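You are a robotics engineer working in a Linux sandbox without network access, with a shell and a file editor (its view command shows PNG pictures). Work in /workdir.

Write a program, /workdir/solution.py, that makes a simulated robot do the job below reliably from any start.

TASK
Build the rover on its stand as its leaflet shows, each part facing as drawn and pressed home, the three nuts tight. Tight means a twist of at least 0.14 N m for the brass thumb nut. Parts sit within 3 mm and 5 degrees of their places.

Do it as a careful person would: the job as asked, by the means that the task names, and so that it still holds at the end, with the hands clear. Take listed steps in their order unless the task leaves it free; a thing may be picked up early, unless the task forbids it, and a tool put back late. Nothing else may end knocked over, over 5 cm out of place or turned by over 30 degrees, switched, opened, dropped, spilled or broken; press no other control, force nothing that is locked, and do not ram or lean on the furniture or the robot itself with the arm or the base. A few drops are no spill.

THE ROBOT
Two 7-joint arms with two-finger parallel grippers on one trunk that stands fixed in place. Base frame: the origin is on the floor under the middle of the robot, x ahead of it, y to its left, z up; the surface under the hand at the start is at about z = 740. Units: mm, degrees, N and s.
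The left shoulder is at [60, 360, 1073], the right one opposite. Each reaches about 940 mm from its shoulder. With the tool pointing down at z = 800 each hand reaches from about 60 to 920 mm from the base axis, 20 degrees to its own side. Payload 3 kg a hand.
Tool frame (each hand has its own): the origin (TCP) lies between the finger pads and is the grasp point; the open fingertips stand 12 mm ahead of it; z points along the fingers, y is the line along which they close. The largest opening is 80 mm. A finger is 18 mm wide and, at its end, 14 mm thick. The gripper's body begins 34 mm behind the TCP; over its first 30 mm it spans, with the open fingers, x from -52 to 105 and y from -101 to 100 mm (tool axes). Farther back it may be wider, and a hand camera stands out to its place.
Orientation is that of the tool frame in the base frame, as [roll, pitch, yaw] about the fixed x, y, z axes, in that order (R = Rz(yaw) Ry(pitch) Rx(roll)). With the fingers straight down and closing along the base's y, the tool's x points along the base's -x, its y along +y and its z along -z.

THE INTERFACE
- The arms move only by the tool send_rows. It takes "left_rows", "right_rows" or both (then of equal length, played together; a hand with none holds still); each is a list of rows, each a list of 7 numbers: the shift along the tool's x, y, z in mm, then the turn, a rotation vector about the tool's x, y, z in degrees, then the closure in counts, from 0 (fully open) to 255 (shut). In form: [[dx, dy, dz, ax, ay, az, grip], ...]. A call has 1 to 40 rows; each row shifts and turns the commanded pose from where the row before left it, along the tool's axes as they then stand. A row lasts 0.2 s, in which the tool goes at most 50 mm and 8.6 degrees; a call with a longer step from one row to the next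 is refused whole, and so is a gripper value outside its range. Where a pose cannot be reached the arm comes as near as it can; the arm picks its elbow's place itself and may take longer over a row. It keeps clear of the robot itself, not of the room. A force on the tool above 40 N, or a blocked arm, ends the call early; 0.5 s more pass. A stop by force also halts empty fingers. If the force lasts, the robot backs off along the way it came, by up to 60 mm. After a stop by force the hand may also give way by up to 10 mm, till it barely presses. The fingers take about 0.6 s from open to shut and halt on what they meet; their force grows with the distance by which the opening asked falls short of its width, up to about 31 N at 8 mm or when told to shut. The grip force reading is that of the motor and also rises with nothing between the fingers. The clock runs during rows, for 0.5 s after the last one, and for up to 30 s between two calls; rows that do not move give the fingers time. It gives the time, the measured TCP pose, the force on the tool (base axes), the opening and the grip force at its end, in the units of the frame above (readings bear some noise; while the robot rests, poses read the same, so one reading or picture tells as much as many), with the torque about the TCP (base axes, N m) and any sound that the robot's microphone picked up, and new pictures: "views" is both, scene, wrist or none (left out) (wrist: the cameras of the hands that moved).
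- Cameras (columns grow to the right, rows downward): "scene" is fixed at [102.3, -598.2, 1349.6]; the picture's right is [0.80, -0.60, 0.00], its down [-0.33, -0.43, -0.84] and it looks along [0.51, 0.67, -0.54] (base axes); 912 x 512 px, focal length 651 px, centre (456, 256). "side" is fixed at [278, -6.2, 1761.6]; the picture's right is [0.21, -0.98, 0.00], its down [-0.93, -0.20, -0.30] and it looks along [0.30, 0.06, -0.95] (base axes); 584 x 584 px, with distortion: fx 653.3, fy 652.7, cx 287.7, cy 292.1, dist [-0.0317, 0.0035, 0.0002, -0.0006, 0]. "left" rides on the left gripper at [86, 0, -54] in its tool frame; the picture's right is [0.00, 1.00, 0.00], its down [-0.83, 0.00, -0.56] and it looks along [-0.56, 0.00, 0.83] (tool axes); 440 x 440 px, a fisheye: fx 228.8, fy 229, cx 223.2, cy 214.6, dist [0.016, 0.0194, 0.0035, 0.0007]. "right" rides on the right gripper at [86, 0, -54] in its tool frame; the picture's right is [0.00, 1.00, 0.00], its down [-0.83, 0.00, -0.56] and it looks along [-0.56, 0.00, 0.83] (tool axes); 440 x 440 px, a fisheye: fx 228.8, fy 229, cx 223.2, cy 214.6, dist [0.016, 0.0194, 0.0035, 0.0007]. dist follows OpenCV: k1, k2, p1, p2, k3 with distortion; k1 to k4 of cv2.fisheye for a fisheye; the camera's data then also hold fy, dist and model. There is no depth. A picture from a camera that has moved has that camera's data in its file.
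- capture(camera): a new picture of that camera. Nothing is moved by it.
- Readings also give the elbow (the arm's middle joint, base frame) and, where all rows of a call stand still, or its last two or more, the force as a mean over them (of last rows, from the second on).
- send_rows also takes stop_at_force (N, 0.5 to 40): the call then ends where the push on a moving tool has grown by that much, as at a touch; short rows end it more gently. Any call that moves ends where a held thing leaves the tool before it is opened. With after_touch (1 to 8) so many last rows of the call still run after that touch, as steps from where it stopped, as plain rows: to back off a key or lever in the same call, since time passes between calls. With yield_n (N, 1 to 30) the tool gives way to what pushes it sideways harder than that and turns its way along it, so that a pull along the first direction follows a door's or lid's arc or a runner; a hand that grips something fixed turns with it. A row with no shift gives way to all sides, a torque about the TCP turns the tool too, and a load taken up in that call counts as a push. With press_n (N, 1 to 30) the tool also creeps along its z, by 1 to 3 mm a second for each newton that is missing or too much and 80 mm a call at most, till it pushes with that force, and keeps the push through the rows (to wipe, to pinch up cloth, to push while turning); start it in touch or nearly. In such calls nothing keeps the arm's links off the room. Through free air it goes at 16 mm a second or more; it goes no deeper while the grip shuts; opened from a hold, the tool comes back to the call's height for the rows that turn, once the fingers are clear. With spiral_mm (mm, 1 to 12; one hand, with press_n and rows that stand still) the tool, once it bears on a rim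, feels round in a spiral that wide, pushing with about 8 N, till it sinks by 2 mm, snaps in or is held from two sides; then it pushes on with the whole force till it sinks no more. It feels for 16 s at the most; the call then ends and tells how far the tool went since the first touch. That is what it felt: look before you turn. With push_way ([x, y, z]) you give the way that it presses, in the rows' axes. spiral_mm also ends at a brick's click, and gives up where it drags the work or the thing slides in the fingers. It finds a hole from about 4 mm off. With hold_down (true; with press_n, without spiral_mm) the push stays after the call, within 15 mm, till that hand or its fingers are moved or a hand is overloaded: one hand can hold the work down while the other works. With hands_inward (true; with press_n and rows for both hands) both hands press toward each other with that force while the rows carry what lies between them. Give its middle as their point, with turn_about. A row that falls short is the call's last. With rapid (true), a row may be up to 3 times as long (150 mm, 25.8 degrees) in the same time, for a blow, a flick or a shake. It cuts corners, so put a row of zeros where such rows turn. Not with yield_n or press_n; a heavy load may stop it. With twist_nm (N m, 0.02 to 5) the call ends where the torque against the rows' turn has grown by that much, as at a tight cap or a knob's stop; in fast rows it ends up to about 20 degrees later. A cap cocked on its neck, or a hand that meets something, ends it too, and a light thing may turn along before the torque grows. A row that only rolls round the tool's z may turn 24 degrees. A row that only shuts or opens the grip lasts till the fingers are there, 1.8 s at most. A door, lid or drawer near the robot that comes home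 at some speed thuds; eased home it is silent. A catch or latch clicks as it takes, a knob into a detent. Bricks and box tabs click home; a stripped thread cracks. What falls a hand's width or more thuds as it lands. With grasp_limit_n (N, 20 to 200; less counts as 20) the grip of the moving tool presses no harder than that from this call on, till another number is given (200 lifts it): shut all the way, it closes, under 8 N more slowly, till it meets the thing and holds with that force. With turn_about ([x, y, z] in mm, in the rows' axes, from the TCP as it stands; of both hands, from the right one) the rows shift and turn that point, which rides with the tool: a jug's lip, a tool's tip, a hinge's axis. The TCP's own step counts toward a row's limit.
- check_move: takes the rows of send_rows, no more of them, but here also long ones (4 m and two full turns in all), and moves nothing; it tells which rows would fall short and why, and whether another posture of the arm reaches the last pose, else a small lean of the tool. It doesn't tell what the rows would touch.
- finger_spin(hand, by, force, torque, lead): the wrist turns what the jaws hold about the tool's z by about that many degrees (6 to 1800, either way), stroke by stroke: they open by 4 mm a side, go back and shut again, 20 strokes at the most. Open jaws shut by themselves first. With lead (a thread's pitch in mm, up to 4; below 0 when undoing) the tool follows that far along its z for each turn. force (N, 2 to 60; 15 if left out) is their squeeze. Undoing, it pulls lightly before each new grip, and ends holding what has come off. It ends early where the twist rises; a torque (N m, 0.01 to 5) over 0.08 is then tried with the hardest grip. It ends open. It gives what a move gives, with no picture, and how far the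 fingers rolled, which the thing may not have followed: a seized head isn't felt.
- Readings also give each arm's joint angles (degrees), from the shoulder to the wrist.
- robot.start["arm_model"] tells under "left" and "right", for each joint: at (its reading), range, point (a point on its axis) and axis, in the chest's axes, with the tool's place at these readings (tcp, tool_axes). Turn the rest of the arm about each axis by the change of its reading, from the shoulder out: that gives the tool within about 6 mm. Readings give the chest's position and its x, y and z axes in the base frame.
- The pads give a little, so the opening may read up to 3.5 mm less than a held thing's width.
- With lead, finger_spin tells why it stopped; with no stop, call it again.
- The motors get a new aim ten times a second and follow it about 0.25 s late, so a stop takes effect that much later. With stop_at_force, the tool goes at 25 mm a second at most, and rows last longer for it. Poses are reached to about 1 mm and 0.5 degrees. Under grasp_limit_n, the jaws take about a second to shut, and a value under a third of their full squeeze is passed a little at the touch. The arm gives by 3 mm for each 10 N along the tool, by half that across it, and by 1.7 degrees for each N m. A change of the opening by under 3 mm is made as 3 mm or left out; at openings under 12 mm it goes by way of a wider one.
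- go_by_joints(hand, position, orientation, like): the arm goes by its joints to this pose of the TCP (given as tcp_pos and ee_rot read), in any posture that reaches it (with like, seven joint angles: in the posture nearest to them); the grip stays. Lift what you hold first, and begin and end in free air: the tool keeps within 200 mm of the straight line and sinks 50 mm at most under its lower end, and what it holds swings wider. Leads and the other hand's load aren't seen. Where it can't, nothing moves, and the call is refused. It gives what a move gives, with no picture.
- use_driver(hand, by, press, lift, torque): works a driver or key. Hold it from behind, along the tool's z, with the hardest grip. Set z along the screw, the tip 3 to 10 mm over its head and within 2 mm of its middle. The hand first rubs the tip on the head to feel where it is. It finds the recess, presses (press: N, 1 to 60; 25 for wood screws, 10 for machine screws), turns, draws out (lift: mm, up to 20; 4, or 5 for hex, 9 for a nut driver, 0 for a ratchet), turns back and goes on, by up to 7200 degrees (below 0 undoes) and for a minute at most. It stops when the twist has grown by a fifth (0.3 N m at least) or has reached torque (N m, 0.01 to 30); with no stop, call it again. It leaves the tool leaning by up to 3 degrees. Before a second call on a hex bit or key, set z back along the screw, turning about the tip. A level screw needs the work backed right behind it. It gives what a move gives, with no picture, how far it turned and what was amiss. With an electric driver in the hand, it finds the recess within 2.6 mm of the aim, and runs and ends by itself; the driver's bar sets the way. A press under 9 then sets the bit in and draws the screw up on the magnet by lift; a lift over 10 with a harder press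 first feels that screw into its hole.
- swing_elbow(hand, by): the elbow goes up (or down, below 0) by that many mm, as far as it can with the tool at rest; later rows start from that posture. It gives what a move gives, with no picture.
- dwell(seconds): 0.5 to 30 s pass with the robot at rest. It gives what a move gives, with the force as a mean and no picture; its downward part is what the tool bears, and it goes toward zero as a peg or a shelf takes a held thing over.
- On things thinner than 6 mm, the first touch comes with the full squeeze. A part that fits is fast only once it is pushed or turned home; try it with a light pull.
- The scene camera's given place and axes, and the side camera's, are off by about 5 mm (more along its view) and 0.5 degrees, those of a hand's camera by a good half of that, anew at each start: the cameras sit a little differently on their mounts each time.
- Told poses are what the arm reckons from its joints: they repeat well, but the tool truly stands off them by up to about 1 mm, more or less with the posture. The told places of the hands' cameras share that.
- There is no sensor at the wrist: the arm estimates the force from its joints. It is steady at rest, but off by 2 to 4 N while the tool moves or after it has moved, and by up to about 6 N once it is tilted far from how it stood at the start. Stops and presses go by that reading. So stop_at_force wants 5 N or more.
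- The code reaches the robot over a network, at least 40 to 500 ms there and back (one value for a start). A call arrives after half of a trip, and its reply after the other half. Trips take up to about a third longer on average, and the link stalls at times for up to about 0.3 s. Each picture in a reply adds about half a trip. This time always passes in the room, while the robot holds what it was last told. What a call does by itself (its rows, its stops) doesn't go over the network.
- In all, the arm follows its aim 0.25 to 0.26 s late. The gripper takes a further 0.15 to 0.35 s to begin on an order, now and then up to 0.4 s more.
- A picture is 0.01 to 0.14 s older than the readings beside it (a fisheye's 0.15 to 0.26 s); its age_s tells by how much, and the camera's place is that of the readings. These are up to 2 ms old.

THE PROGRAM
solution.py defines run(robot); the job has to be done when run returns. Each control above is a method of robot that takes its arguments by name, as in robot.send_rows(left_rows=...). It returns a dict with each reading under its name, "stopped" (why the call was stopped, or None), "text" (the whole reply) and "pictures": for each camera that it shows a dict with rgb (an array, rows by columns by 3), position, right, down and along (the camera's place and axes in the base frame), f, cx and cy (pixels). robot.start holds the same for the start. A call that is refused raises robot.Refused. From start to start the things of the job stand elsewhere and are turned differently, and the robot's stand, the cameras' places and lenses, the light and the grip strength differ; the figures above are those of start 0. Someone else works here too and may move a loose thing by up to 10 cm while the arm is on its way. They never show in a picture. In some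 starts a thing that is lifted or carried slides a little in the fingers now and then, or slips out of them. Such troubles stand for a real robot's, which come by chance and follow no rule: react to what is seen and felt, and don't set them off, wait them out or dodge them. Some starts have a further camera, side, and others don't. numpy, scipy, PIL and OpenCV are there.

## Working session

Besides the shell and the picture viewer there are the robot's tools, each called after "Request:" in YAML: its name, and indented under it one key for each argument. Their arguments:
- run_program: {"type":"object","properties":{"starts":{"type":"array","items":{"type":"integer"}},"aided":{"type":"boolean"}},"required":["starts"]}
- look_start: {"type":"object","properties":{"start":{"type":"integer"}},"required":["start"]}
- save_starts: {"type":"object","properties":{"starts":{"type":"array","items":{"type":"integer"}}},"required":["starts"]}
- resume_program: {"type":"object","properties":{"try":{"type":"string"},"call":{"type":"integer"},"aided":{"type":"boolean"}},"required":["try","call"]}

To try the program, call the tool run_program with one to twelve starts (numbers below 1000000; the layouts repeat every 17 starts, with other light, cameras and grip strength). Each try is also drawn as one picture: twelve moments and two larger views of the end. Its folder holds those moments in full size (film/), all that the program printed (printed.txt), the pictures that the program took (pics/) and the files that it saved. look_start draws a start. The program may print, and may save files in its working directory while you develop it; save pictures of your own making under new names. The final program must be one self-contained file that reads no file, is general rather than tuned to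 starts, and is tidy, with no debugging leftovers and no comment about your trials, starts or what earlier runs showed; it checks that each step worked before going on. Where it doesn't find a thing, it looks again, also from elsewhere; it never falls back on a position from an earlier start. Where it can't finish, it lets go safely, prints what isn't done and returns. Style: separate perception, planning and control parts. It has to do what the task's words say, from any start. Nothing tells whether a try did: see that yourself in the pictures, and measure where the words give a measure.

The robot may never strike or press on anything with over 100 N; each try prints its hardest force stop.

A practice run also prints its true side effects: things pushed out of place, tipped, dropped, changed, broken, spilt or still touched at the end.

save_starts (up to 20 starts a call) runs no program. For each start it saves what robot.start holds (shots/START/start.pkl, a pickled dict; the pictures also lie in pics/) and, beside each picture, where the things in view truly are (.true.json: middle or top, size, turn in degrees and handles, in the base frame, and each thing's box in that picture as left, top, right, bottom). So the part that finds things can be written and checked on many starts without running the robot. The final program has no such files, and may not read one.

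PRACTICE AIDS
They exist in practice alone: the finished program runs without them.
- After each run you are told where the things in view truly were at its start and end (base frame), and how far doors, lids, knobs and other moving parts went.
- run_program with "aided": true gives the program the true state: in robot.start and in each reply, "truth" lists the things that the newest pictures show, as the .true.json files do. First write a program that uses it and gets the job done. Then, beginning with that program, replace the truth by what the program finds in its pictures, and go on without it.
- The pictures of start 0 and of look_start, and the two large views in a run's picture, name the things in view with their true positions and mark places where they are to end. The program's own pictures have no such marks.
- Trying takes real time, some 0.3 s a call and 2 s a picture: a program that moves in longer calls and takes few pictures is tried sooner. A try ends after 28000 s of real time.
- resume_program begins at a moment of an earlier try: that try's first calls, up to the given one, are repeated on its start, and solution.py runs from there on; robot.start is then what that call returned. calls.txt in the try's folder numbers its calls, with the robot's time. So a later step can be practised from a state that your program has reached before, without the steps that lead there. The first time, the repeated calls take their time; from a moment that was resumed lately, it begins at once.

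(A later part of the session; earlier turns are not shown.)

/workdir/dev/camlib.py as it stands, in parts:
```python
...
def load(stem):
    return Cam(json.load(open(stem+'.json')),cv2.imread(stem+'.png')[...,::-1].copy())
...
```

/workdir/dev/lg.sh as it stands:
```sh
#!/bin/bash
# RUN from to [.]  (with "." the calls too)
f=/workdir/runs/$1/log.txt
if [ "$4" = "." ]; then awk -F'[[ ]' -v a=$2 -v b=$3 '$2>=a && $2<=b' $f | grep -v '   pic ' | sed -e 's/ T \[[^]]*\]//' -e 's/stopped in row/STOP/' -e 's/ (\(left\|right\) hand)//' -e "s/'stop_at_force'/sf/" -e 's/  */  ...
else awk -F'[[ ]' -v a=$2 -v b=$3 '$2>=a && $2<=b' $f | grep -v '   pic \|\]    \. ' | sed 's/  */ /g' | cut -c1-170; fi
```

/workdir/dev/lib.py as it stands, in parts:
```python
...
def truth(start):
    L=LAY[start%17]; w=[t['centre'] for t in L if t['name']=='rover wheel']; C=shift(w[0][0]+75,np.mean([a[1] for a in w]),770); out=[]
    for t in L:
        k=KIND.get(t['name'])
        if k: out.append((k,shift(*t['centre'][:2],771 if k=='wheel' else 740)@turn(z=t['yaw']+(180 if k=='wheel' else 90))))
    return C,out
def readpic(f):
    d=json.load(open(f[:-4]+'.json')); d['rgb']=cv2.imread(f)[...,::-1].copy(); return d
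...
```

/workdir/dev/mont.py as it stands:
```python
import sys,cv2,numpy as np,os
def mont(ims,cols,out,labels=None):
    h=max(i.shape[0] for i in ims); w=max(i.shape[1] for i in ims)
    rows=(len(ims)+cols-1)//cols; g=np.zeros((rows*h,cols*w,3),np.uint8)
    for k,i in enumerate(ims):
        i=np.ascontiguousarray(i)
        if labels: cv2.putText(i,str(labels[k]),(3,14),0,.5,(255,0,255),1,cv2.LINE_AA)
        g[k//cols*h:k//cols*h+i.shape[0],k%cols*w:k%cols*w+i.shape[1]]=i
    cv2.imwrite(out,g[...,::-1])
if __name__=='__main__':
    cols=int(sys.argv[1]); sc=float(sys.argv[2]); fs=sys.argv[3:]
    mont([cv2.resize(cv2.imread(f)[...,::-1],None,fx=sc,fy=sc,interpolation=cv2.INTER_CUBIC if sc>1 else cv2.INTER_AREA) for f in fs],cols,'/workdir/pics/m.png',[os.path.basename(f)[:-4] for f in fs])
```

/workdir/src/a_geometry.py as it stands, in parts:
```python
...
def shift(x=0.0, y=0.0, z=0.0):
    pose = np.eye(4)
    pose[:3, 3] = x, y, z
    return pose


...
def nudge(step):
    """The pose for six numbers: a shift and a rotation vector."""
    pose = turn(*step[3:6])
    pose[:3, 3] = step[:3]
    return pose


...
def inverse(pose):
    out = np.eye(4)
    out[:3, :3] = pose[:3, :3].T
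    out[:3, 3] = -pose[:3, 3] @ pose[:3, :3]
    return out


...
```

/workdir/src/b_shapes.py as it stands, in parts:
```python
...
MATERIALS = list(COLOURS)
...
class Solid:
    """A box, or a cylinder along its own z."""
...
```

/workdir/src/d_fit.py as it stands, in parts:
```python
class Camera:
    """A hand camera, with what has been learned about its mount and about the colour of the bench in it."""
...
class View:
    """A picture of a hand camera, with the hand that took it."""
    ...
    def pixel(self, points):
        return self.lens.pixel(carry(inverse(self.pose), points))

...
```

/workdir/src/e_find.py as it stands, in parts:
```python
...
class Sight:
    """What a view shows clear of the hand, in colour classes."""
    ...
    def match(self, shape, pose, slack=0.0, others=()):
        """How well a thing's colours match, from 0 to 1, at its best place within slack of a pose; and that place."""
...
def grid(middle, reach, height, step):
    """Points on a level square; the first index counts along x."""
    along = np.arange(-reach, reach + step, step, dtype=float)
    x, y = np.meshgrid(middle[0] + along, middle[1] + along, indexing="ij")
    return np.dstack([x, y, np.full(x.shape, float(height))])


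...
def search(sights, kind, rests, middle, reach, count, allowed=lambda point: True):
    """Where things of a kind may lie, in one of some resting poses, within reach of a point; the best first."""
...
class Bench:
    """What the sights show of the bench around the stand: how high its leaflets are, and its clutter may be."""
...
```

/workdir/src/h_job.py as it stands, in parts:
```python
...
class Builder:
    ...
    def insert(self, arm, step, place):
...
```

```bash
cd /workdir && dev/lg.sh 011_start107 238 300 . 150 | cut -c1-150 | grep -v 'n=1 \[' | head -70
```

```text
[239 t=442] confirm blue motor 0.91 [ 1.1 0.4 -0.5]
[240 t=446] . r n=13 {sf: 7} [ 824.1 -338.1 761.9] yaw=-170 err=0.6/0.2 w=35.5 F [ 0.4 -0.9 0. ] q [ 2 61 0 71 1 42 -9] 
[242 t=448] confirm blue motor 0.89 [ 0.8 0. -0. ]
[243 t=450] . r n=2 [ 824.2 -338.1 762.2] yaw=-170 err=0.3/0.2 w=18.4 F [ 0.5 -0.8 0. ] q [ 2 61 0 71 1 42 -9] 
[245 t=451] in hand blue motor 0.91 [-0.3 0.7 -0.4 0. -1.4 0.1]
[246 t=453] . r n=3 [ 824.2 -338.2 796.6] yaw=-170 err=0.9/0.2 w=0.0 F [ 0.8 -0.3 -0.7] q [ 1 57 0 74 1 44 -9] STOP 3: the held thing left the tool; t
[246 t=453] SETBACK the part slipped out of the fingers
[247 t=455] . r n=4 [ 837. -337.4 930. ] yaw=-178 err=0.9/0.2 w=0.0 F [ 0.1 -1. -1.1] q [ 3 51 -2 63 2 65 -1] 
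[251 t=460] . r n=9 [ 825.6 -380.9 884.9] yaw=112 err=0.5/0.4 w=0.0 F [ 0.2 -0.4 -0.3] q [ 2 52 -9 68 19 60 56] 
[253 t=461] stock blue motor [(0.91, [823.0, -337.0], 10)]
[253 t=461] take blue motor [ 822.5 -337.4 740. ] right cost 1.1 tilt -6 skew 0 width 19.0 pick 0.0 open 35 place 0.5 [665. 42. 1. -9.] [654. 43. 3. 2
[254 t=465] . r n=10 [ 823.5 -337.2 822.8] yaw=-171 err=0.4/0.2 w=35.0 F [ 0.2 -0.1 0.1] q [ 1 54 1 75 0 46 -8] 
[257 t=467] confirm blue motor 0.92 [ 0.4 -0.2 -0.1]
[258 t=471] . r n=12 {sf: 7} [ 824. -337.4 762.2] yaw=-171 err=0.2/0.3 w=35.0 F [ 0.5 -1.5 -0.3] q [ 1 61 1 72 0 42 -8] 
[260 t=472] confirm blue motor 0.88 [ 0.7 -0.2 -0.1]
[261 t=475] . r n=2 [ 824.1 -337.4 762.5] yaw=-171 err=0.1/0.3 w=18.4 F [ 0.5 -1.4 -0.3] q [ 1 61 1 72 0 42 -8] 
[263 t=476] in hand blue motor 0.90 [-0.3 0.6 -0.5 0.1 -1.2 0.2]
[264 t=478] . r n=3 [ 823.2 -337.6 796.9] yaw=-171 err=1.0/0.3 w=18.4 F [ 0.8 -0.5 -2. ] q [ 1 56 1 74 0 44 -8] 
[265 t=479] . r n=2 [ 823.8 -337.6 831.5] yaw=-171 err=0.6/0.3 w=18.4 F [ 0.7 -1.4 -1.6] q [ 1 53 1 75 0 46 -8] 
[266 t=481] . r n=6 [ 773.4 -108.4 832. ] yaw=180 err=0.3/0.2 w=18.4 F [ 1.1 -1.6 -2.1] q [21 51 -2 78 -1 45 21] 
[269 t=483] rover [ 2.4 0.4 0.5 0.1 -0.1 0.1]
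[269 t=483] in hand blue motor 0.81 [ 0.4 0.4 1.9 -0.3 5.7 -0.8]
[269 t=483] slide [-0.3 0.4 1.9 -0.3 5.7 -0.8] score 0.81 0.90 width 18.40 18.40
[271 t=487] . r n=2 [ 776.4 -107.8 802.6] yaw=180 err=2.2/0.4 w=18.4 F [-0.4 -1.7 1.7] q [21 55 -2 76 -1 43 21] 
[272 t=488] . r n=2 [ 776.3 -107.8 802.4] yaw=180 err=1.9/0.6 w=18.4 F [ 0.2 -1. 4.8] q [21 55 -2 76 -1 43 21] 
[273 t=490] . r n=2 [ 775.9 -107.9 801.9] yaw=180 err=1.5/0.4 w=18.4 F [ 0.1 -0.2 7.2] q [21 55 -1 75 -1 44 21] 
[274 t=491] . r n=4 {sf: 7} [ 775.4 -108.6 801.2] yaw=180 err=12.2/0.4 w=18.4 F [ 0.5 -1. 0.5] q [21 55 -2 75 -1 44 21] STOP 3: touch
[274 t=491] felt blue motor 8.72
[275 t=495] . r n=3 {'press_n': 14, 'spiral_mm': 3.5} [ 776.2 -109.8 796.2] yaw=179 err=5.2/0.7 w=18.4 F [ 0.2 -0.6 3.1] q [21 56 -2 75 -1 45 22] STOP
[275 t=495] spiral blue motor 3.72 lateral [ 0. -1.6 3.7] False
[276 t=497] . r n=4 {sf: 9} [ 776.6 -110. 811.1] yaw=179 err=1.0/0.0 w=18.4 F [ 0.9 -0.9 -1.4] q [21 54 -2 75 -1 46 21] 
[278 t=498] rover [-0.4 0.3 0.2 0.1 -0. -0. ]
[278 t=498] in hand blue motor 0.80 [ 0.3 0.4 1.5 -0.6 2.5 -0.7]
[278 t=498] slide [-0. 0.3 1.5 -0.6 2.5 -0.7] score 0.80 0.90 width 18.40 18.40
[280 t=501] . r n=2 [ 773.6 -108.1 800.8] yaw=180 err=0.8/0.2 w=18.4 F [0.7 0.8 1.6] q [21 55 -1 76 -1 43 21] 
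[281 t=503] . r n=2 [ 772.2 -108.7 800.9] yaw=180 err=0.9/0.3 w=18.4 F [0.4 0.2 2.8] q [21 54 -1 77 -1 43 21] 
[282 t=504] . r n=2 [ 773.3 -108.1 801. ] yaw=-180 err=0.7/0.6 w=18.4 F [-0.5 0. 2.7] q [21 55 -2 77 -2 43 21] 
[283 t=505] . r n=4 {sf: 7} [ 773.2 -108. 801. ] yaw=-180 err=11.1/0.6 w=18.4 F [0.1 0.2 1. ] q [21 55 -2 77 -2 43 21] STOP 3: touch
[283 t=505] felt blue motor 8.52
[284 t=523] . r n=3 {'press_n': 14, 'spiral_mm': 3.5} [ 764.5 -109.3 798.3] yaw=180 err=9.2/1.0 w=18.4 F [ 3.7 -6.6 8.1] q [21 53 -1 79 -1 42 21] 
[284 t=523] spiral blue motor 5.82 lateral [-11.1 -1.3 5.8] False
[285 t=524] . r n=4 {sf: 9} [ 762. -107.9 805.2] yaw=180 err=7.3/0.1 w=18.4 F [ 1.4 -4.5 -2.4] q [21 52 -1 80 -1 42 21] 
[287 t=526] rover [ 0.1 1. 0.3 0.1 -0.2 0.2]
[287 t=526] in hand blue motor 0.76 [-0.2 0.3 0.4 0.1 0.4 -0.2]
[287 t=526] slide [-0.3 0.3 0.4 0.1 0.4 -0.2] score 0.76 0.90 width 18.40 18.40
[289 t=529] . r n=2 [ 774.2 -105.4 803.5] yaw=180 err=3.7/0.5 w=18.4 F [ 0.8 -1.1 0.5] q [21 55 -1 76 -1 43 21] 
[290 t=531] . r n=2 [ 774.4 -106.1 803.4] yaw=-180 err=3.3/0.5 w=18.4 F [1.2 0.5 3.7] q [21 54 -1 76 -1 43 21] 
[291 t=532] . r n=2 [ 774.2 -106.4 802.7] yaw=180 err=2.5/0.4 w=18.4 F [1.7 1.6 6.5] q [21 54 -1 77 -1 43 21] 
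[292 t=534] . r n=5 {sf: 7} [ 773.2 -108.4 800.3] yaw=180 err=12.0/0.4 w=18.4 F [ 2. -1.2 0.7] q [21 55 -2 76 -1 44 21] STOP 3: touch
[292 t=534] felt blue motor 7.82
[293 t=547] . r n=3 {'press_n': 14, 'spiral_mm': 3.5} [ 764.7 -110.4 797.9] yaw=179 err=9.1/0.4 w=18.4 F [ 3.9 -1.3 8.3] q [21 53 -2 80 -1 42 22] 
[293 t=547] spiral blue motor 5.42 lateral [-11. -3.6 5.4] False
[294 t=549] . r n=4 [ 761.7 -110.5 805.2] yaw=179 err=6.9/0.2 w=18.4 F [ 1.3 -0.9 -2.1] q [21 52 -2 81 -1 42 22] 
[294 t=549] SETBACK the part doesn't go in
[296 t=552] . r n=6 [ 823.4 -337.5 824.9] yaw=-171 err=0.8/0.4 w=18.4 F [ 1.3 -0.4 0.1] q [ 1 53 1 75 0 46 -8] 
[297 t=553] . r n=2 [ 823.6 -337.9 792.6] yaw=-171 err=0.6/0.5 w=18.4 F [ 0.5 0. -1.1] q [ 1 57 1 73 0 44 -8] 
[298 t=556] . r n=9 {sf: 7} [ 824.6 -338.5 767.2] yaw=-171 err=7.8/0.3 w=18.4 F [ 1.1 -0.8 -0.2] q [ 1 60 1 72 0 42 -8] STOP 9: touch
[300 t=560] . r n=5 [ 824.3 -338. 826.3] yaw=-171 err=1.0/0.5 w=35.4 F [ 0.7 -0.1 -2. ] q [ 1 53 1 75 0 46 -8] 
```

```bash
cd /workdir && dev/lg.sh 011_start111 354 395 . 150 | grep -v 'n=1 \['; dev/lg.sh 011_start114 358 379; python3 dev/vw.py 011_start114 367 011_start111 373,381 011_start107 275,283,291 m40 2>&1 | tail -3
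```

```text
[354 t=581] seat deck 0.53 [ 0.2 -0.5 0.4 -0.2 -0.9 -0. ] rover [ 0.6 0.6 -0.1 0. -0. 0.3]
[354 t=581] DONE deck True False
[354 t=581] ===== rear nut
[354 t=581] take nut [ 631.1 -150.3 740. ] left cost 5.1 tilt -24 skew 0 width 21.6 pick 1.2 open 38 place 1.8 [643. 30. 36. 76.] [689. 34. 18. 37.]
[355 t=588] . l n=24 [ 626.2 -150.4 821.6] yaw=-176 err=0.3/0.1 w=37.2 F [ 1.2 0.2 -0.3] q [ 65 54 -26 86 3 29 54] 
[358 t=590] confirm nut 0.99 [-0.9 1.3 -0. ]
[359 t=594] . l n=13 {sf: 7} [ 626.3 -148.9 760.8] yaw=-176 err=0.9/0.1 w=37.2 F [-0.6 0.8 -1.4] q [ 64 61 -25 82 3 25 55] 
[361 t=595] confirm nut 0.95 [ 2.9 0.8 -0. ]
[362 t=597] . l n=2 [ 626.3 -148.9 760.8] yaw=-176 err=0.9/0.3 w=20.5 F [-0.3 1. -1.6] q [ 64 61 -25 82 3 25 55] 
[364 t=598] in hand nut 0.96 [-0. 0.4 0. -0.1 2.4 0.3]
[365 t=600] . l n=3 [ 626. -148.8 796.1] yaw=-176 err=0.6/0.3 w=20.5 F [0.3 0.2 0.8] q [ 64 57 -25 85 3 27 54] 
[366 t=601] . l n=3 [ 626.1 -148.5 862. ] yaw=-176 err=1.3/0.2 w=20.5 F [ 0. -0.2 0.6] q [ 66 49 -27 88 2 32 53] 
[367 t=603] . l n=7 [830.1 29.6 863.2] yaw=-179 err=0.3/0.4 w=20.5 F [-0.7 0.6 -0.5] q [ 35 61 -17 64 6 35 26] 
[370 t=605] rover [ 1. 0.3 0.5 0. -0.1 -0.2]
[370 t=605] in hand nut 0.93 [-0. -0. -0.6 0.3 -4.1 -0.4]
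[370 t=605] slide [ 0.5 0. -0.6 0.3 -4.1 -0.4] score 0.93 0.96 width 20.50 20.50
[372 t=609] . l n=2 [831.2 30.3 831.5] yaw=-179 err=0.6/0.2 w=20.5 F [ 0.8 0.4 -0.5] q [ 35 64 -17 62 6 34 27] 
[373 t=610] . l n=2 [831.2 30.4 831.4] yaw=-179 err=0.7/0.1 w=20.5 F [ 0.9 0.3 -0.5] q [ 35 64 -17 62 6 34 27] 
[374 t=612] . l n=2 [830.7 29. 831.4] yaw=-179 err=0.8/0.1 w=20.5 F [-0.1 0.9 0. ] q [ 35 64 -17 62 6 34 27] 
[375 t=613] . l n=5 {sf: 7} [830.9 28.6 828.4] yaw=-179 err=9.3/0.1 w=20.5 F [ 2. -0.1 -0.1] q [ 35 65 -17 62 6 34 27] STOP 5: touch
[375 t=613] felt rear nut 7.41
[376 t=616] . l n=9 [834.7 35.5 828.2] yaw=120 err=1.5/0.6 w=20.5 F [ 2.9 -0.3 3.1] q [ 12 67 16 57 3 40 -46] 
[377 t=617] . l n=2 [834.3 35.8 827. ] yaw=120 err=0.9/0.6 w=25.6 F [ 2.4 -1.3 -0.4] q [ 12 67 16 57 3 40 -46] 
[378 t=619] . l n=5 [834.9 35.3 886. ] yaw=120 err=1.0/0.5 w=25.6 F [ 1.1 0.5 -0.2] q [ 11 61 16 59 3 43 -45] 
[378 t=619] stroke 8.75 left -24 190 80
[380 t=620] seat rear nut 0.70 [ 0.7 0.9 -6.4 0.2 -0.3 0. ] rover [-0.6 -0.6 0.2 -0.1 0. -0. ]
[381 t=624] . l n=10 [832.8 28.3 853. ] yaw=-170 err=0.6/0.3 w=28.7 F [ 1.1 0.9 -0.3] q [ 35 64 -17 59 0 39 39] 
[383 t=628] . l n=7 {sf: 8} [833. 27.8 836.1] yaw=-170 err=7.6/0.4 w=28.7 F [-0.3 1.3 -0.5] q [ 35 66 -17 58 0 38 40] STOP 7: touch
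[384 t=629] . l n=5 [832.9 28.5 895.7] yaw=-170 err=0.8/0.0 w=28.7 F [-0.9 0.1 -0.9] q [ 35 59 -17 60 0 42 39] 
[384 t=629] SETBACK something is in the way of the hand
[384 t=629] take nut [737.9 126.4 740. ] left cost 5.7 tilt -24 skew 0 width 21.6 pick 2.7 open 56 place 0.9 [ 633. 47. 34. -113.] [689. 34. 17. 37.]
[385 t=634] . l n=16 [730. 133.5 821.6] yaw=76 err=0.5/0.2 w=55.7 F [0.7 0.2 0.8] q [-10 52 30 88 1 46 -94] 
[388 t=636] confirm nut 0.99 [ 1. -0.5 0. ]
[389 t=640] . l n=13 {sf: 7} [731. 133.2 761.6] yaw=76 err=0.6/0.2 w=55.7 F [2. 0.3 3. ] q [ -8 59 29 85 0 42 -96] 
[391 t=641] confirm nut 0.95 [ 0.1 -3.8 0. ]
[392 t=643] . l n=2 [731. 133.4 761.6] yaw=76 err=0.7/0.2 w=20.3 F [1.8 0.5 2.9] q [ -8 59 29 85 0 42 -96] 
[394 t=644] in hand nut 0.98 [-0.1 0.8 -0. 0. 6.6 -0.1]
[395 t=646] . l n=3 [730.7 134.1 796.6] yaw=76 err=1.4/0.2 w=20.3 F [ 2.1 -1.3 0.2] q [-10 54 30 87 0 44 -95] 
[358 t=578] seat right sleeve 0.89 [ 1.3 -1. -0.7 -0.4 -2.9 -1.2] rover [ 0.3 -0.1 -0. 0.1 0.1 -0.1]
[358 t=578] DONE right sleeve True False
[358 t=578] ===== deck
[361 t=586] take deck [828.2 130.4 740. ] left cost 3.2 tilt 24 skew 0 width 20.0 pick 0.3 open 36 place 1.1 [ 659. 24. 26. -133.] [ 699. 39. 20. -135.]
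[367 t=598] confirm deck 0.54 [ 0.4 -0.7 0.1]
[367 t=598] SETBACK the part isn't where it was
[375 t=610] stock deck [(0.89, [829.0, 130.0], 9)]
[375 t=610] take deck [828.7 129.7 740. ] left cost 3.2 tilt 24 skew 0 width 20.0 pick 0.3 open 36 place 1.1 [ 660. 24. 26. -133.] [ 699. 39. 20. -135.]
[379 t=617] confirm deck 0.56 [-0.2 0.1 -0.1]
[379 t=617] SETBACK the part isn't where it was
    r=[r for r in R if r['call']==c][0]
      ~~~~~~~~~~~~~~~~~~~~~~~~~~~~~~^^^
IndexError: list index out of range
```

```bash
cd /workdir && python3 dev/vw.py 011_start114 367 011_start111 370,380 011_start107 269,278,287 m40 2>&1 | tail -3; grep 'heard' runs/011_start107/log.txt | sed -n 1,12p | sed 's/  */ /g' | awk '{print $1,$2,$NF}' | tr '\n' ';'; grep '^\[246' runs/011_start107/log.txt | cut -c150-420;  grep '^\[275' runs/011_start107/log.txt | cut -c150-420; grep '^\[284' runs/011_start107/log.txt | cut -c150-420
```

```text
[97 t=194] snap;[127 t=239] snap;[168 t=312] snap;[224 t=414] snap;[326 t=604] snap; row 3 (right hand): the held thing left the tool; the commanded pose is now the measured one

q [21 56 -2 75 -1 45 22] stopped in row 3 (right hand): it sank and bears again, or is held from two sides; the commanded pose is now the measured one

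[21 53 -1 79 -1 42 21] 
```

View /workdir/pics/m.png

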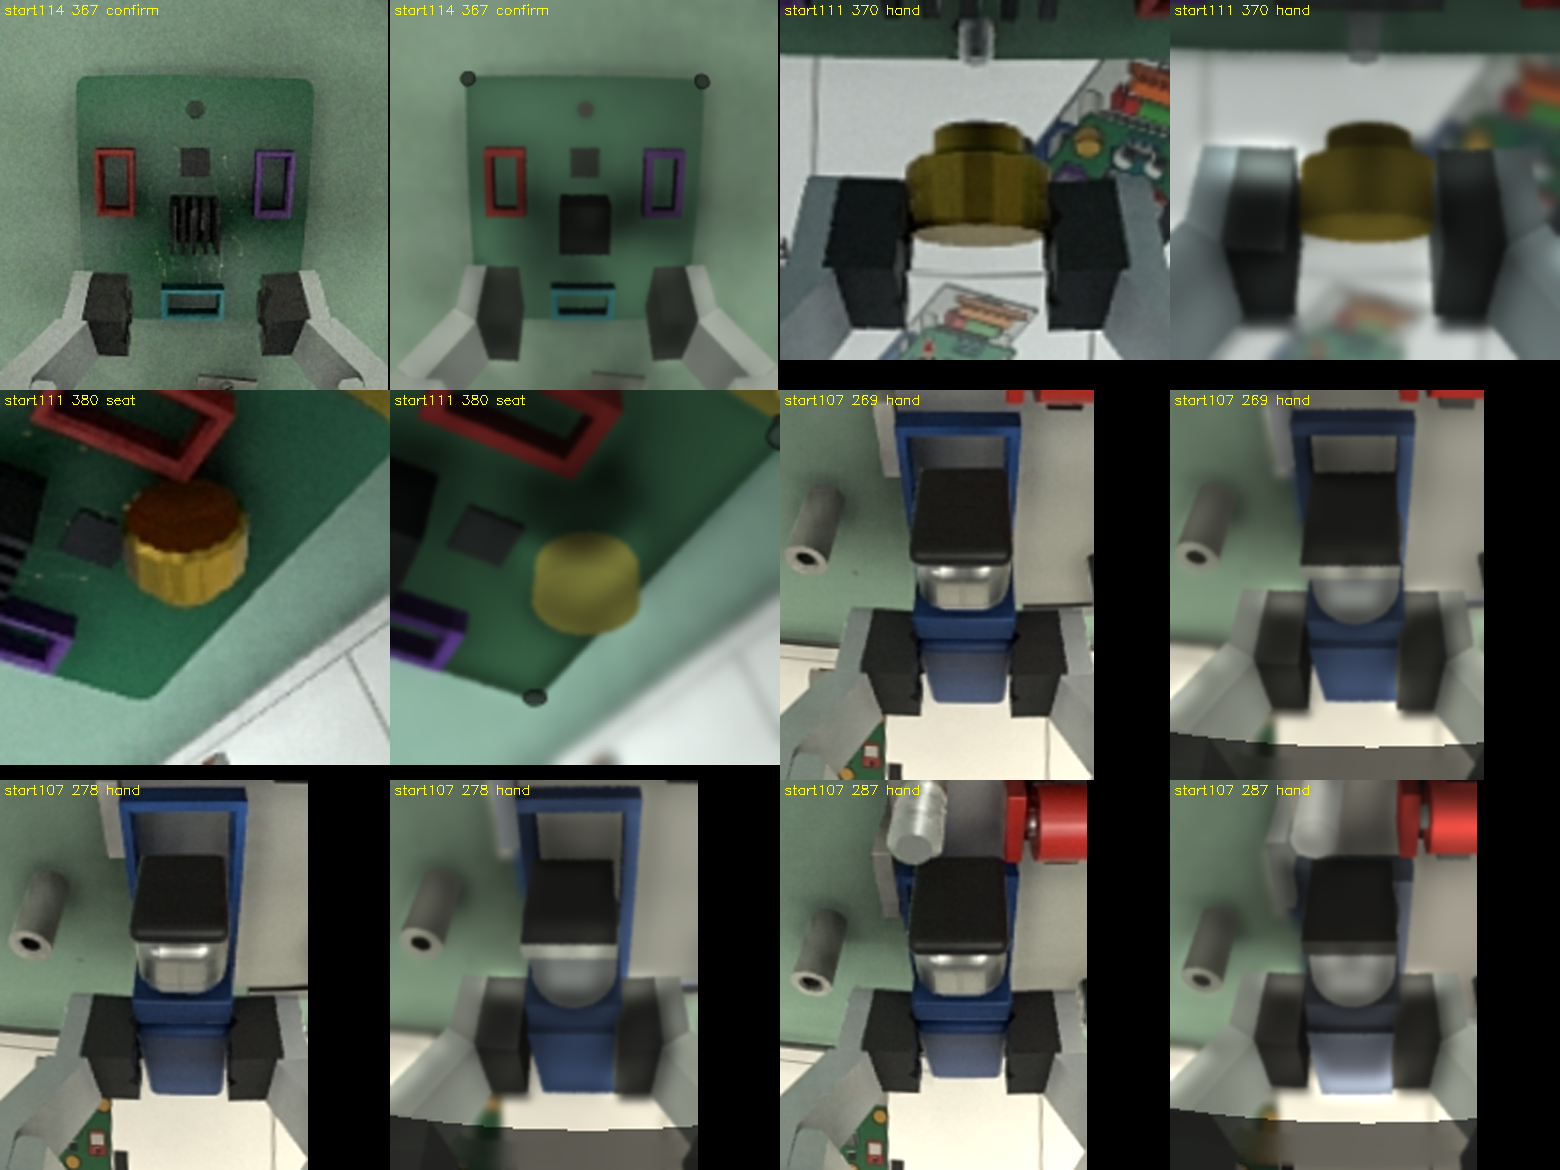

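```bash
cd /workdir && grep 'stock nut' runs/011_start108/log.txt | head -3 | cut -c1-200; grep 'stock s' runs/011_start107/log.txt | head -5 | cut -c1-220; grep '^\[.*\] chassis' runs/011_start10[78]/log.txt | cut -c1-260; python3 - <<'E'
import sys; sys.path.insert(0,'dev')
from lib import *
for s in (108,107):
    C,T=truth(s); print(s,C[:3,3],[(k,p[:2,3].astype(int).tolist()) for k,p in T if k in('nut','sleeve','sensor','deck')])
R=np.array([p[:2,3]-truth(s)[0][:2,3] for s in range(17) for k,p in truth(s)[1]]); print(R.min(0),R.max(0))
print([truth(s)[0][:2,3].astype(int).tolist() for s in range(17)])
E
dev/lg.sh 011_start107 174 194 . 170 | grep -v 'n=1 \['
```

```text
[42 t=55] stock nut [(0.97, [725.0, -262.0], 6), (0.97, [464.0, 8.0], -3), (0.95, [903.0, -362.0], 4), (0.63, [693.0, 239.0], -22), (0.59, [832.0, 240.0], -16)]
[642 t=1050] stock nut [(0.97, [903.0, -361.0], 2)]
[651 t=1062] stock nut [(0.97, [903.0, -361.0], 0)]
[44 t=69] stock sensor [(0.92, [851.0, 25.0], -162)]
[44 t=69] stock sleeve [(0.81, [794.0, -159.0], -14), (0.77, [634.0, 37.0], 12), (0.68, [498.0, 122.0], 4), (0.21, [473.0, 36.0], 3), (0.0, [489.0, 274.0], 0)]
[68 t=138] stock sensor []
[413 t=741] stock sleeve [(0.7, [638.0, -55.0], 1), (0.67, [489.0, 321.0], -5), (0.65, [489.0, 273.0], 2)]
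runs/011_start107/log.txt:[4 t=6] chassis [(np.float64(0.46), array([991.7, 305.7, 770. ])), (np.float64(0.42), array([961.8, 435. , 770. ]))]
runs/011_start107/log.txt:[7 t=11] chassis [(np.float64(0.82), array([730. , -68.7, 770. ]))]
runs/011_start107/log.txt:[44 t=69] chassis [730.3 -70.  770.    0.   -0.   -0.2] stand [729.4 -69.9 770.   -0.    0.   -0.2] [array([ 0.6,  0.4, -1.3, -0.1, -0.4,  0.5]), array([ 2.9,  2.7,  6.4,  0.1,  0.3, -0.1])]
runs/011_start108/log.txt:[4 t=5] chassis [(np.float64(0.81), array([679.1, -67.5, 770. ])), (np.float64(0.45), array([943. , 300.5, 770. ])), (np.float64(0.42), array([939.7, 397.7, 770. ]))]
runs/011_start108/log.txt:[42 t=55] chassis [680.6 -69.5 770.    0.   -0.   -0.3] stand [680.1 -69.6 770.   -0.    0.   -0.3] [array([ 1.7,  2.1, -3. ,  0. , -0.3, -0.2]), array([-0.2,  2.8,  2.9,  0.1,  0.1,  0.3])]
108 [681. -70. 770.] [('deck', [741, 200]), ('sleeve', [537, -214]), ('sleeve', [800, 18]), ('sleeve', [609, -167]), ('nut', [463, 7]), ('nut', [725, -261]), ('nut', [903, -361]), ('sensor', [683, 57])]
107 [731. -70. 770.] [('deck', [790, 195]), ('sleeve', [793, -158]), ('sleeve', [554, -69]), ('sleeve', [634, 36]), ('nut', [590, -240]), ('nut', [546, 62]), ('nut', [500, -122]), ('sensor', [848, 23])]
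[-233. -304.] [222. 326.]
[[681, 30], [681, -20], [781, -20], [731, -70], [681, -120], [731, -70], [681, -70], [731, -70], [681, 30], [781, 30], [731, -20], [681, -70], [781, -70], [681, 30], [681, -70], [681, -70], [681, 30]]
[174 t=322] . l n=9 [ 662.1 -70.7 1089.4] yaw=-0 err=0.8/0.2 w=60.0 F [-1.2 -0.9 -0.3] q [ 16 52 42 45 -27 96 -135] 
[175 t=328] . l n=25 [ 370.5 499.6 1089.5] yaw=-165 err=0.8/0.2 w=60.0 F [ 1.4 -0.9 -1.3] q [-50 -42 23 151 16 69 -24] 
[176 t=330] . l n=3 [ 371.1 499.9 1009.8] yaw=-165 err=1.1/0.2 w=60.0 F [ 0.6 -0.4 0. ] q [-50 -36 27 159 19 55 -24] 
[177 t=332] . l n=0 {'go_by_joints': {'position': [371.1, 499.9, 1009.8], 'orientation': [-180.0, -0.2, -165.0], 'like': [0, -30, 0, 150, 0, 60, 0]}} [ 371.3 500.4 1009.8
[177 t=332] take yellow motor [694.9 34.7 740. ] right cost 2.4 tilt 6 skew 0 width 19.0 pick 1.2 open 35 place 0.6 [ 656. 43. 7. -124.] [ 685. 49. 3. -153.]
[178 t=334] . r n=3 [ 370.4 -500.1 1090.1] yaw=165 err=0.4/0.2 w=35.5 F [-0.1 -0.9 -0.8] q [-27 -39 2 152 2 67 -11] 
[179 t=339] . r n=23 [ 695.5 34.4 1090.5] yaw=-18 err=0.7/0.3 w=35.5 F [ 1.1 -1.5 -0.8] q [ 19 38 22 63 -19 78 -122] 
[180 t=342] . r n=9 [695.9 35.1 823.3] yaw=-19 err=1.1/0.3 w=35.5 F [-0.4 -1. -1.2] q [ 19 53 18 77 -25 50 -116] 
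[182 t=343] confirm yellow motor 0.00 [-8.9 -6.1 -0.7]
[182 t=343] SETBACK the part isn't where it was
[183 t=348] . r n=17 [706.2 42.3 930.7] yaw=-148 err=0.6/0.3 w=35.5 F [ 0.6 0.4 -0.7] q [32 46 0 70 0 61 0] 
[186 t=352] . r n=9 [730.6 6.3 884.6] yaw=142 err=0.5/0.2 w=35.5 F [ 0.4 -0.4 -0.1] q [30 56 -7 58 16 71 59] 
[189 t=354] stock yellow motor [(0.93, [789.0, 33.0], -4), (0.4, [816.0, -52.0], 88)]
[190 t=358] . r n=7 [ 729. 6.3 1064.7] yaw=142 err=25.3/0.2 w=35.5 F [ 1.1 -0.3 0.5] q [28 58 -6 29 14 98 64] 
[190 t=358] SETBACK the arm fell short
[191 t=359] SETBACK the arm fell short
[192 t=361] SETBACK the arm fell short
[193 t=362] SETBACK the arm fell short
[194 t=367] . r n=15 [ 368.1 -499. 1082.8] yaw=165 err=2.2/0.3 w=35.5 F [ 0.1 -0.7 -0.1] q [ 1 -42 -23 152 -16 68 5] 
```

```bash
cd /workdir && ls runs/011_start108 runs/011_start108/film | head -40; python3 - <<'E'
import cv2,glob,numpy as np
ims=[cv2.imread(sorted(glob.glob(f'/workdir/runs/011_start{s}/film/*'))[-1]) for s in (108,107)]
print([i.shape for i in ims])
fs=sorted((f for f in glob.glob('/workdir/runs/011_start108/pics/*.png')),key=lambda f:int(f.split('/')[-1].split('_')[0]))
a=np.hstack([cv2.imread(f) for f in fs[-2:]])
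h=440; ims=[cv2.resize(i,None,fx=h/i.shape[0],fy=h/i.shape[0]) for i in ims]
top=np.hstack(ims); a=cv2.copyMakeBorder(a,0,0,0,max(0,top.shape[1]-a.shape[1]),0); top=cv2.copyMakeBorder(top,0,0,0,max(0,a.shape[1]-top.shape[1]),0)
cv2.imwrite('/workdir/pics/m.png',np.vstack([top,a]))
E
```

```text
runs/011_start108:
calls.txt
film
film.png
log.txt
pics
printed.txt
solution.py
views.pkl

runs/011_start108/film:
00_0s.png
01_36s.png
02_92s.png
03_130s.png
04_185s.png
05_258s.png
06_396s.png
07_558s.png
08_723s.png
09_846s.png
10_992s.png
11_1143s.png
[(400, 640, 3), (400, 640, 3)]
```

View /workdir/pics/m.png

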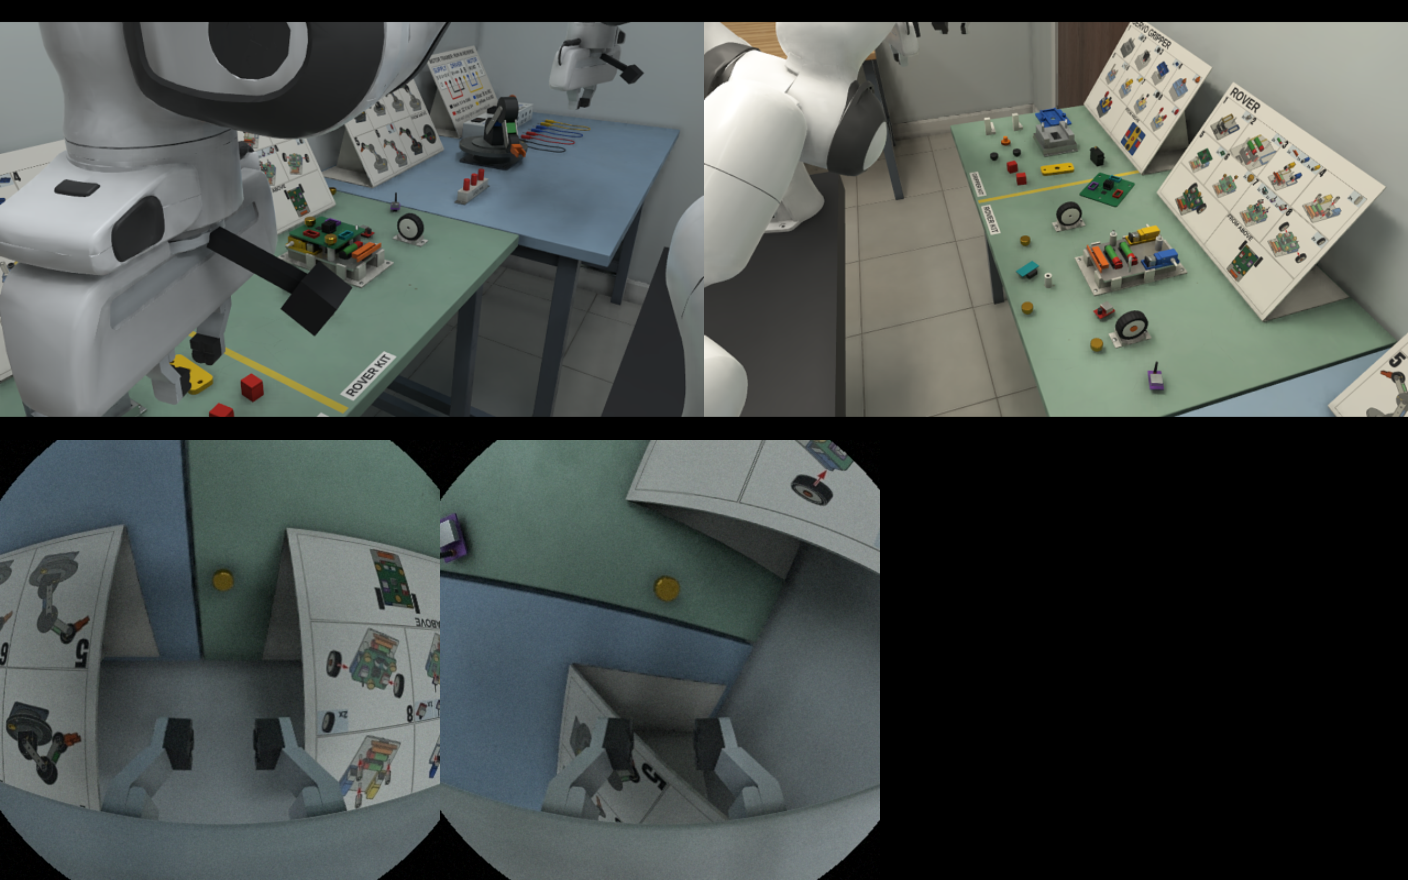

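```bash
cd /workdir && dev/lg.sh 011_start107 44 68 . 200 | grep -v 'n=1 \[\|stock'; grep -h 'early relay' runs/01[01]*/log.txt | sed 's/.*relay//' | tr '\n' ';'; cat runs/011_start107/pics/005_*.json | head -c 900; ls runs/011_start107/pics | head -20 | tr '\n' ' '; cat dev/t_plan.py
```

```text
[44 t=69] chassis [730.3 -70. 770. 0. -0. -0.2] stand [729.4 -69.9 770. -0. 0. -0.2] [array([ 0.6, 0.4, -1.3, -0.1, -0.4, 0.5]), array([ 2.9, 2.7, 6.4, 0.1, 0.3, -0.1])]
[44 t=69] early relay sensor 7.36
[45 t=93] . r n=8 [ 753.5 -122.7 1089.7] yaw=114 err=0.9/0.1 w=80.0 F [ 0.3 0.2 -0.4] q [17 39 -6 60 23 86 76] 
[46 t=97] . r n=13 [ 370.4 -500.1 1089.7] yaw=165 err=0.5/0.4 w=80.0 F [ 0.1 -0.1 -0.3] q [ 2 -43 -24 151 -17 69 5] 
[47 t=98] . r n=3 [ 370.2 -499.9 1009.5] yaw=165 err=0.6/0.1 w=80.0 F [ 0.5 -0.2 1.1] q [ 2 -37 -28 160 -20 56 6] 
[48 t=100] . r n=0 {'go_by_joints': {'position': [370.2, -499.9, 1009.5], 'orientation': [-180.0, 0.0, 165.0], 'like': [0, -30, 0, 150, 0, 60, 0]}} [ 370.2 -499.9 1010. ] yaw=165 err=0.0/0.0 w=80.0 F 
[48 t=100] take sensor [851. 24.7 740. ] left cost 7.4 tilt 30 skew 0 width 43.4 pick 3.7 open 77 place 0.1 [ 706. 38. 33. -115.] [656. 75. 17. 26.]
[48 t=100] route faults 1 back 170 rise 190
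[49 t=102] . l n=3 [ 370. 500.3 1090.3] yaw=-165 err=0.4/0.1 w=80.0 F [ 0.9 -1. -0.6] q [-14 -39 -10 152 -7 68 -4] 
[50 t=108] . l n=23 [ 839.6 29.8 1089.1] yaw=17 err=1.1/0.2 w=80.0 F [ 1. 1.1 -0.8] q [ 24 51 7 46 -29 64 -127] 
[51 t=110] . l n=9 [839.4 30.2 829.4] yaw=18 err=0.6/0.1 w=80.0 F [ 0.5 -0.5 0.9] q [ 24 66 3 55 -35 40 -114] 
[53 t=112] confirm sensor 0.85 [ 3.9 -0.1 0.2]
[54 t=116] . l n=13 {sf: 7} [835.3 28.9 770.1] yaw=18 err=0.3/0.2 w=80.0 F [ 1.6 -1.7 0.5] q [ 24 74 2 50 -36 38 -113] 
[56 t=117] confirm sensor 0.79 [0.3 0.4 0.3]
[57 t=120] . l n=2 [835.2 29.3 769.7] yaw=18 err=0.3/0.2 w=43.0 F [ 1.4 -1.1 0.5] q [ 24 74 2 51 -36 38 -113] 
[59 t=121] in hand sensor 0.74 [ 0.2 -0.2 0.8 -0.7 1.2 1.5]
[60 t=123] . l n=3 [835.4 29.1 804.3] yaw=18 err=0.7/0.2 w=43.0 F [ 0.7 -0.6 -0.3] q [ 24 69 2 55 -36 39 -113] 
[61 t=125] . l n=3 [835.7 29.1 884.7] yaw=18 err=0.4/0.2 w=43.0 F [0.4 0.2 0.2] q [ 23 60 4 60 -35 43 -115] 
[62 t=130] . l n=22 [559.1 -49.7 884.3] yaw=-180 err=0.8/0.3 w=43.0 F [-1.4 -1.9 -0.6] q [36 45 -2 77 17 84 28] 
[63 t=132] . l n=3 [559.2 -49.9 800.1] yaw=-180 err=0.5/0.2 w=43.0 F [ 0. -1.4 0.3] q [35 53 -1 77 18 77 27] 
[64 t=133] . l n=9 {sf: 7} [559.3 -49.8 789.5] yaw=-180 err=22.6/0.2 w=43.0 F [-1.6 -1.6 0. ] q [35 54 -1 76 18 76 27] STOP 5: touch
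[66 t=137] . l n=5 [559. -50.2 849.1] yaw=-180 err=0.6/0.0 w=59.0 F [-0.7 -2. -1.4] q [35 48 -1 78 17 80 28] 
[68 t=138] confirm sensor 0.17 [ 6.1 -9.1 1.1]
[68 t=138] ===== front battery
 driver 6.33; driver 9.89; sensor 7.36; driver 7.71; sensor 2.90;{"position": [639.6, 105.0, 1090.7], "right": [0.4027, 0.9153, 0.0021], "down": [0.8273, -0.3649, 0.4271], "along": [0.3917, -0.1703, -0.9042], "f": 228.8, "cx": 223.2, "cy": 214.6, "fy": 229.0, "dist": [0.016, 0.0194, 0.0035, 0.0007], "model": "fisheye", "age_s": 0.19}000_left.json 000_left.png 000_right.json 000_right.png 000_scene.json 000_scene.png 000_side.json 000_side.png 005_left.json 005_left.png 008_left.json 008_left.png 012_left.json 012_left.png 016_left.json 016_left.png 019_left.json 019_left.png 023_left.json 023_left.png exec(open('/workdir/dev/lib.py').read())
start=pickle.load(open('/workdir/shots/2/start.pkl','rb')); LK={s:Linkage(start,s) for s in('left','right')}
def ways_of(step,C):
    seat=C@step.seat
    if step.kind=='nut': return [spun(np.eye(4),seat[:3,3],a) for a in(-25,-50)]
    if step.kind=='wheel': return [shift(*-C[:3,:3]@step.way*20)]
    return []
class FB:
    REACH,STEP=520,2
    def __init__(s,C):
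        s.middle=np.round(C[:2,3]); g=grid(s.middle,520,740,2)-C[:3,3]; s.leaflets=np.clip(2.3*(g[...,0]-150),0,320).astype(np.float32)*((abs(g[...,1])<200)|(g[...,1]>290)); s.clutter=(25*((g[...,0]<-252)|(g[...,1]>350))).astype(np.float32)
def world(st):
    C,T=truth(st); B=FB(C); T.append(('bumper',shift(C[0,3]-225,C[1,3]-300,740)@turn(z=st*50)))
    fixed=[('chassis',C),('stand',C)]+[('cradle',p) for k,p in T if k=='wheel']
    if st in R8:
        V,C,S=cal8(st); B=Bench([Sight(v) for v in V if not v.label.startswith('close') and v.label!='cal3'],C[:3,3])
        for k,p in fixed+T: B.account_for(k,p)
    return C,T,B,fixed
for st in [int(a) for a in sys.argv[1:]]:
    C,T,B,fixed=world(st); print('start',st,C[:2,3])
    for step in STEPS:
        t=time.time(); seat=C@step.seat; best=None
        for i,(k,p) in enumerate(T):
            if k==step.kind:
                P=Planner(LK,Relief(B,fixed+T[:i]+T[i+1:])); tr=P.transfer(k,p,seat,ways_of(step,C),best[0].cost if best else math.inf)
                if best is None or tr.cost<best[0].cost: best=tr,i,P
        tr,i,P=best; k,p=T.pop(i); msg=''
        if tr.cost>3 and k!='wheel':
            leg=P.relay(k,p,seat,ways_of(step,C),tr.cost-2)
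            if leg.cost<math.inf: msg=f'RELAY {leg.cost:.1f} pick {leg.pick.cost:.1f} tilt {leg.grasp.tilt} skew {leg.grasp.skew} open {leg.pick.opening-leg.grasp.width:.0f}'
        if k=='nut':
            s=P.stroke(seat[:3,3])
            if s.cost>1.6: msg+=f' stroke {s.cost:.1f} {s.side} tilt {s.grasp.tilt} {s.start} arc {s.arc}'
        fixed.append((k,seat))
        if tr.cost==math.inf: print('  ',step.name,'INF',p[:2,3].round(),msg,f'[{time.time()-t:.1f}s]')
        elif tr.cost>3.5 or msg or time.time()-t>3: print('  ',step.name,f'{tr.cost:.1f} {tr.side} g={tr.grasp.cost:.1f} tilt={tr.grasp.tilt} pick={tr.pick.cost:.1f} place={tr.place.cost:.1f} open={tr.pick.opening-tr.grasp.width:.0f}',np.round(LK[tr.side].posture(tr.place.tool)),msg,f'[{time.time()-t:.1f}s]')
```

```bash
cd /workdir && cat > dev/rl.py <<'E'
"""offline access to the pictures of a full run"""
exec(open('/workdir/dev/lib.py').read())
def log(*a): pass
def keep(*a): pass
def records(run):
    f=open(f'/workdir/runs/{run}/views.pkl','rb'); out=[]
    while True:
        try: out.append(pickle.load(f))
        except EOFError: return out
def told(d):
    T=shift(*d['position']); T[:3,:3]=Rotation.from_matrix(np.array([d['right'],d['down'],d['along']]).T).as_matrix(); return T
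class Run:
    def __init__(s,name):
        s.name=name; s.start=int(name.split('start')[1]); s.dir=f'/workdir/runs/{name}'
        s.files=sorted((f for f in glob.glob(s.dir+'/pics/*.png') if '/000_' not in f),key=lambda f:int(f.split('/')[-1].split('_')[0]))
        s.R=records(name); s.cams={}; s.rel={}; s.text=open(s.dir+'/log.txt').read()
        for r in s.R:
            if r['side'] not in s.cams:
                d=readpic(s.files[r['pic']-1]); c=s.cams[r['side']]=Camera(d); c.mount=r['mount']; c.bench=r['bench']; s.rel[r['side']]=inverse(told(d))@r['tool']
        m=re.search(r'\[(\d+) t=\d+\] chassis \[([-\d. ]+)\] stand \[([-\d. ]+)\]',s.text); s.survey_end=int(m[1])
        s.chassis,s.stand=(nudge(np.array(m[k].split(),float)) for k in(2,3))
    def num(s,f): return int(f.split('/')[-1].split('_')[0])
    def view(s,f,width=80):
        d=readpic(f); side=f.split('_')[-1][:-4]
        if side not in s.cams: s.cams[side]=Camera(d); s.rel[side]=next(iter(s.rel.values()))
        return View(s.cams[side],d,told(d)@s.rel[side],width)
    def survey(s): return [s.view(f) for f in s.files if s.num(f)<=s.survey_end+1]
    def rec(s,r):
        v=View(s.cams[r['side']],readpic(s.files[r['pic']-1]),r['tool'],r['width'])
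        return v,[([Solid(MATERIALS[m],p,h,ro) for m,p,h,ro in shape],pose) for shape,pose in r['scene']]
    def line(s,call,word): return re.search(rf'\[{call} t=\d+\] +({word}.*)',s.text)[1]
RUNS=[os.path.basename(p) for p in sorted(glob.glob('/workdir/runs/01[0-9]_start*'))] if (os:=__import__('os')) else 0
E
cat > dev/t_b2.py <<'E'
exec(open('/workdir/dev/rl.py').read())
tiles=[]
for name in sys.argv[1:]:
    r=Run(name); S=[Sight(v) for v in r.survey()]; B=Bench(S,r.stand[:3,3]); g=grid(B.middle,520,740,2)
    tot=0;w=1e-3
    for s in S:
        px=s.view.pixel(g).astype(np.float32); c=cv2.remap(s.clear.astype(np.float32),px,None,1)[...,None]; tot=tot+cv2.remap(s.view.image*130/s.view.bench[1],px,None,1)*c; w=w+c
    im=(tot/w).clip(0,255).astype(np.uint8).copy()
    e=cv2.morphologyEx((B.leaflets>0).astype(np.uint8),cv2.MORPH_GRADIENT,np.ones((2,2)))>0; im[e]=(255,0,0)
    e=cv2.morphologyEx((B.clutter>0).astype(np.uint8),cv2.MORPH_GRADIENT,np.ones((2,2)))>0; im[e]=(0,0,255)
    tiles.append(cv2.resize(im[100:480,40:480][::-1,::-1],None,fx=1.75,fy=1.75)); print(name,len(S))
while len(tiles)%2: tiles.append(tiles[0]*0)
cv2.imwrite('/workdir/pics/m.png',np.vstack([np.hstack(tiles[i:i+2]) for i in range(0,len(tiles),2)])[...,::-1])
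E
python3 dev/t_b2.py 011_start108 011_start107 011_start113 011_start105
python3 - <<'E'
import re,glob
for f in sorted(glob.glob('/workdir/runs/011_start*/log.txt')):
    L=open(f).read().split('\n'); o=[]
    for i,l in enumerate(L):
        if 'stop_at_force' in l and 'stopped in row' in l and 'felt' not in L[i+1]: o.append(re.match(r'\[(\d+)',l)[1]+':'+re.search(r'err=([\d.]+)',l)[1])
    print(f.split('/')[3],o)
E
```

```text
011_start108 10
011_start107 11
011_start113 11
011_start105 12
011_start102 []
011_start103 ['403:2.0', '454:1.9', '622:1.7', '641:4.1', '660:3.8']
011_start104 ['59:2.9', '158:3.5', '207:3.2', '271:3.7', '1155:3.4', '1179:5.0']
011_start105 ['170:3.1']
011_start107 ['64:22.6', '298:7.8']
011_start108 []
011_start109 ['59:2.9', '112:3.0', '358:0.5', '834:3.1']
011_start110 ['740:2.5', '811:2.3']
011_start111 ['324:3.8', '383:7.6', '448:5.1']
011_start112 ['902:5.7', '967:3.0']
011_start113 ['333:12.4', '341:12.5', '349:12.5']
011_start114 ['109:3.2', '209:2.9']
```

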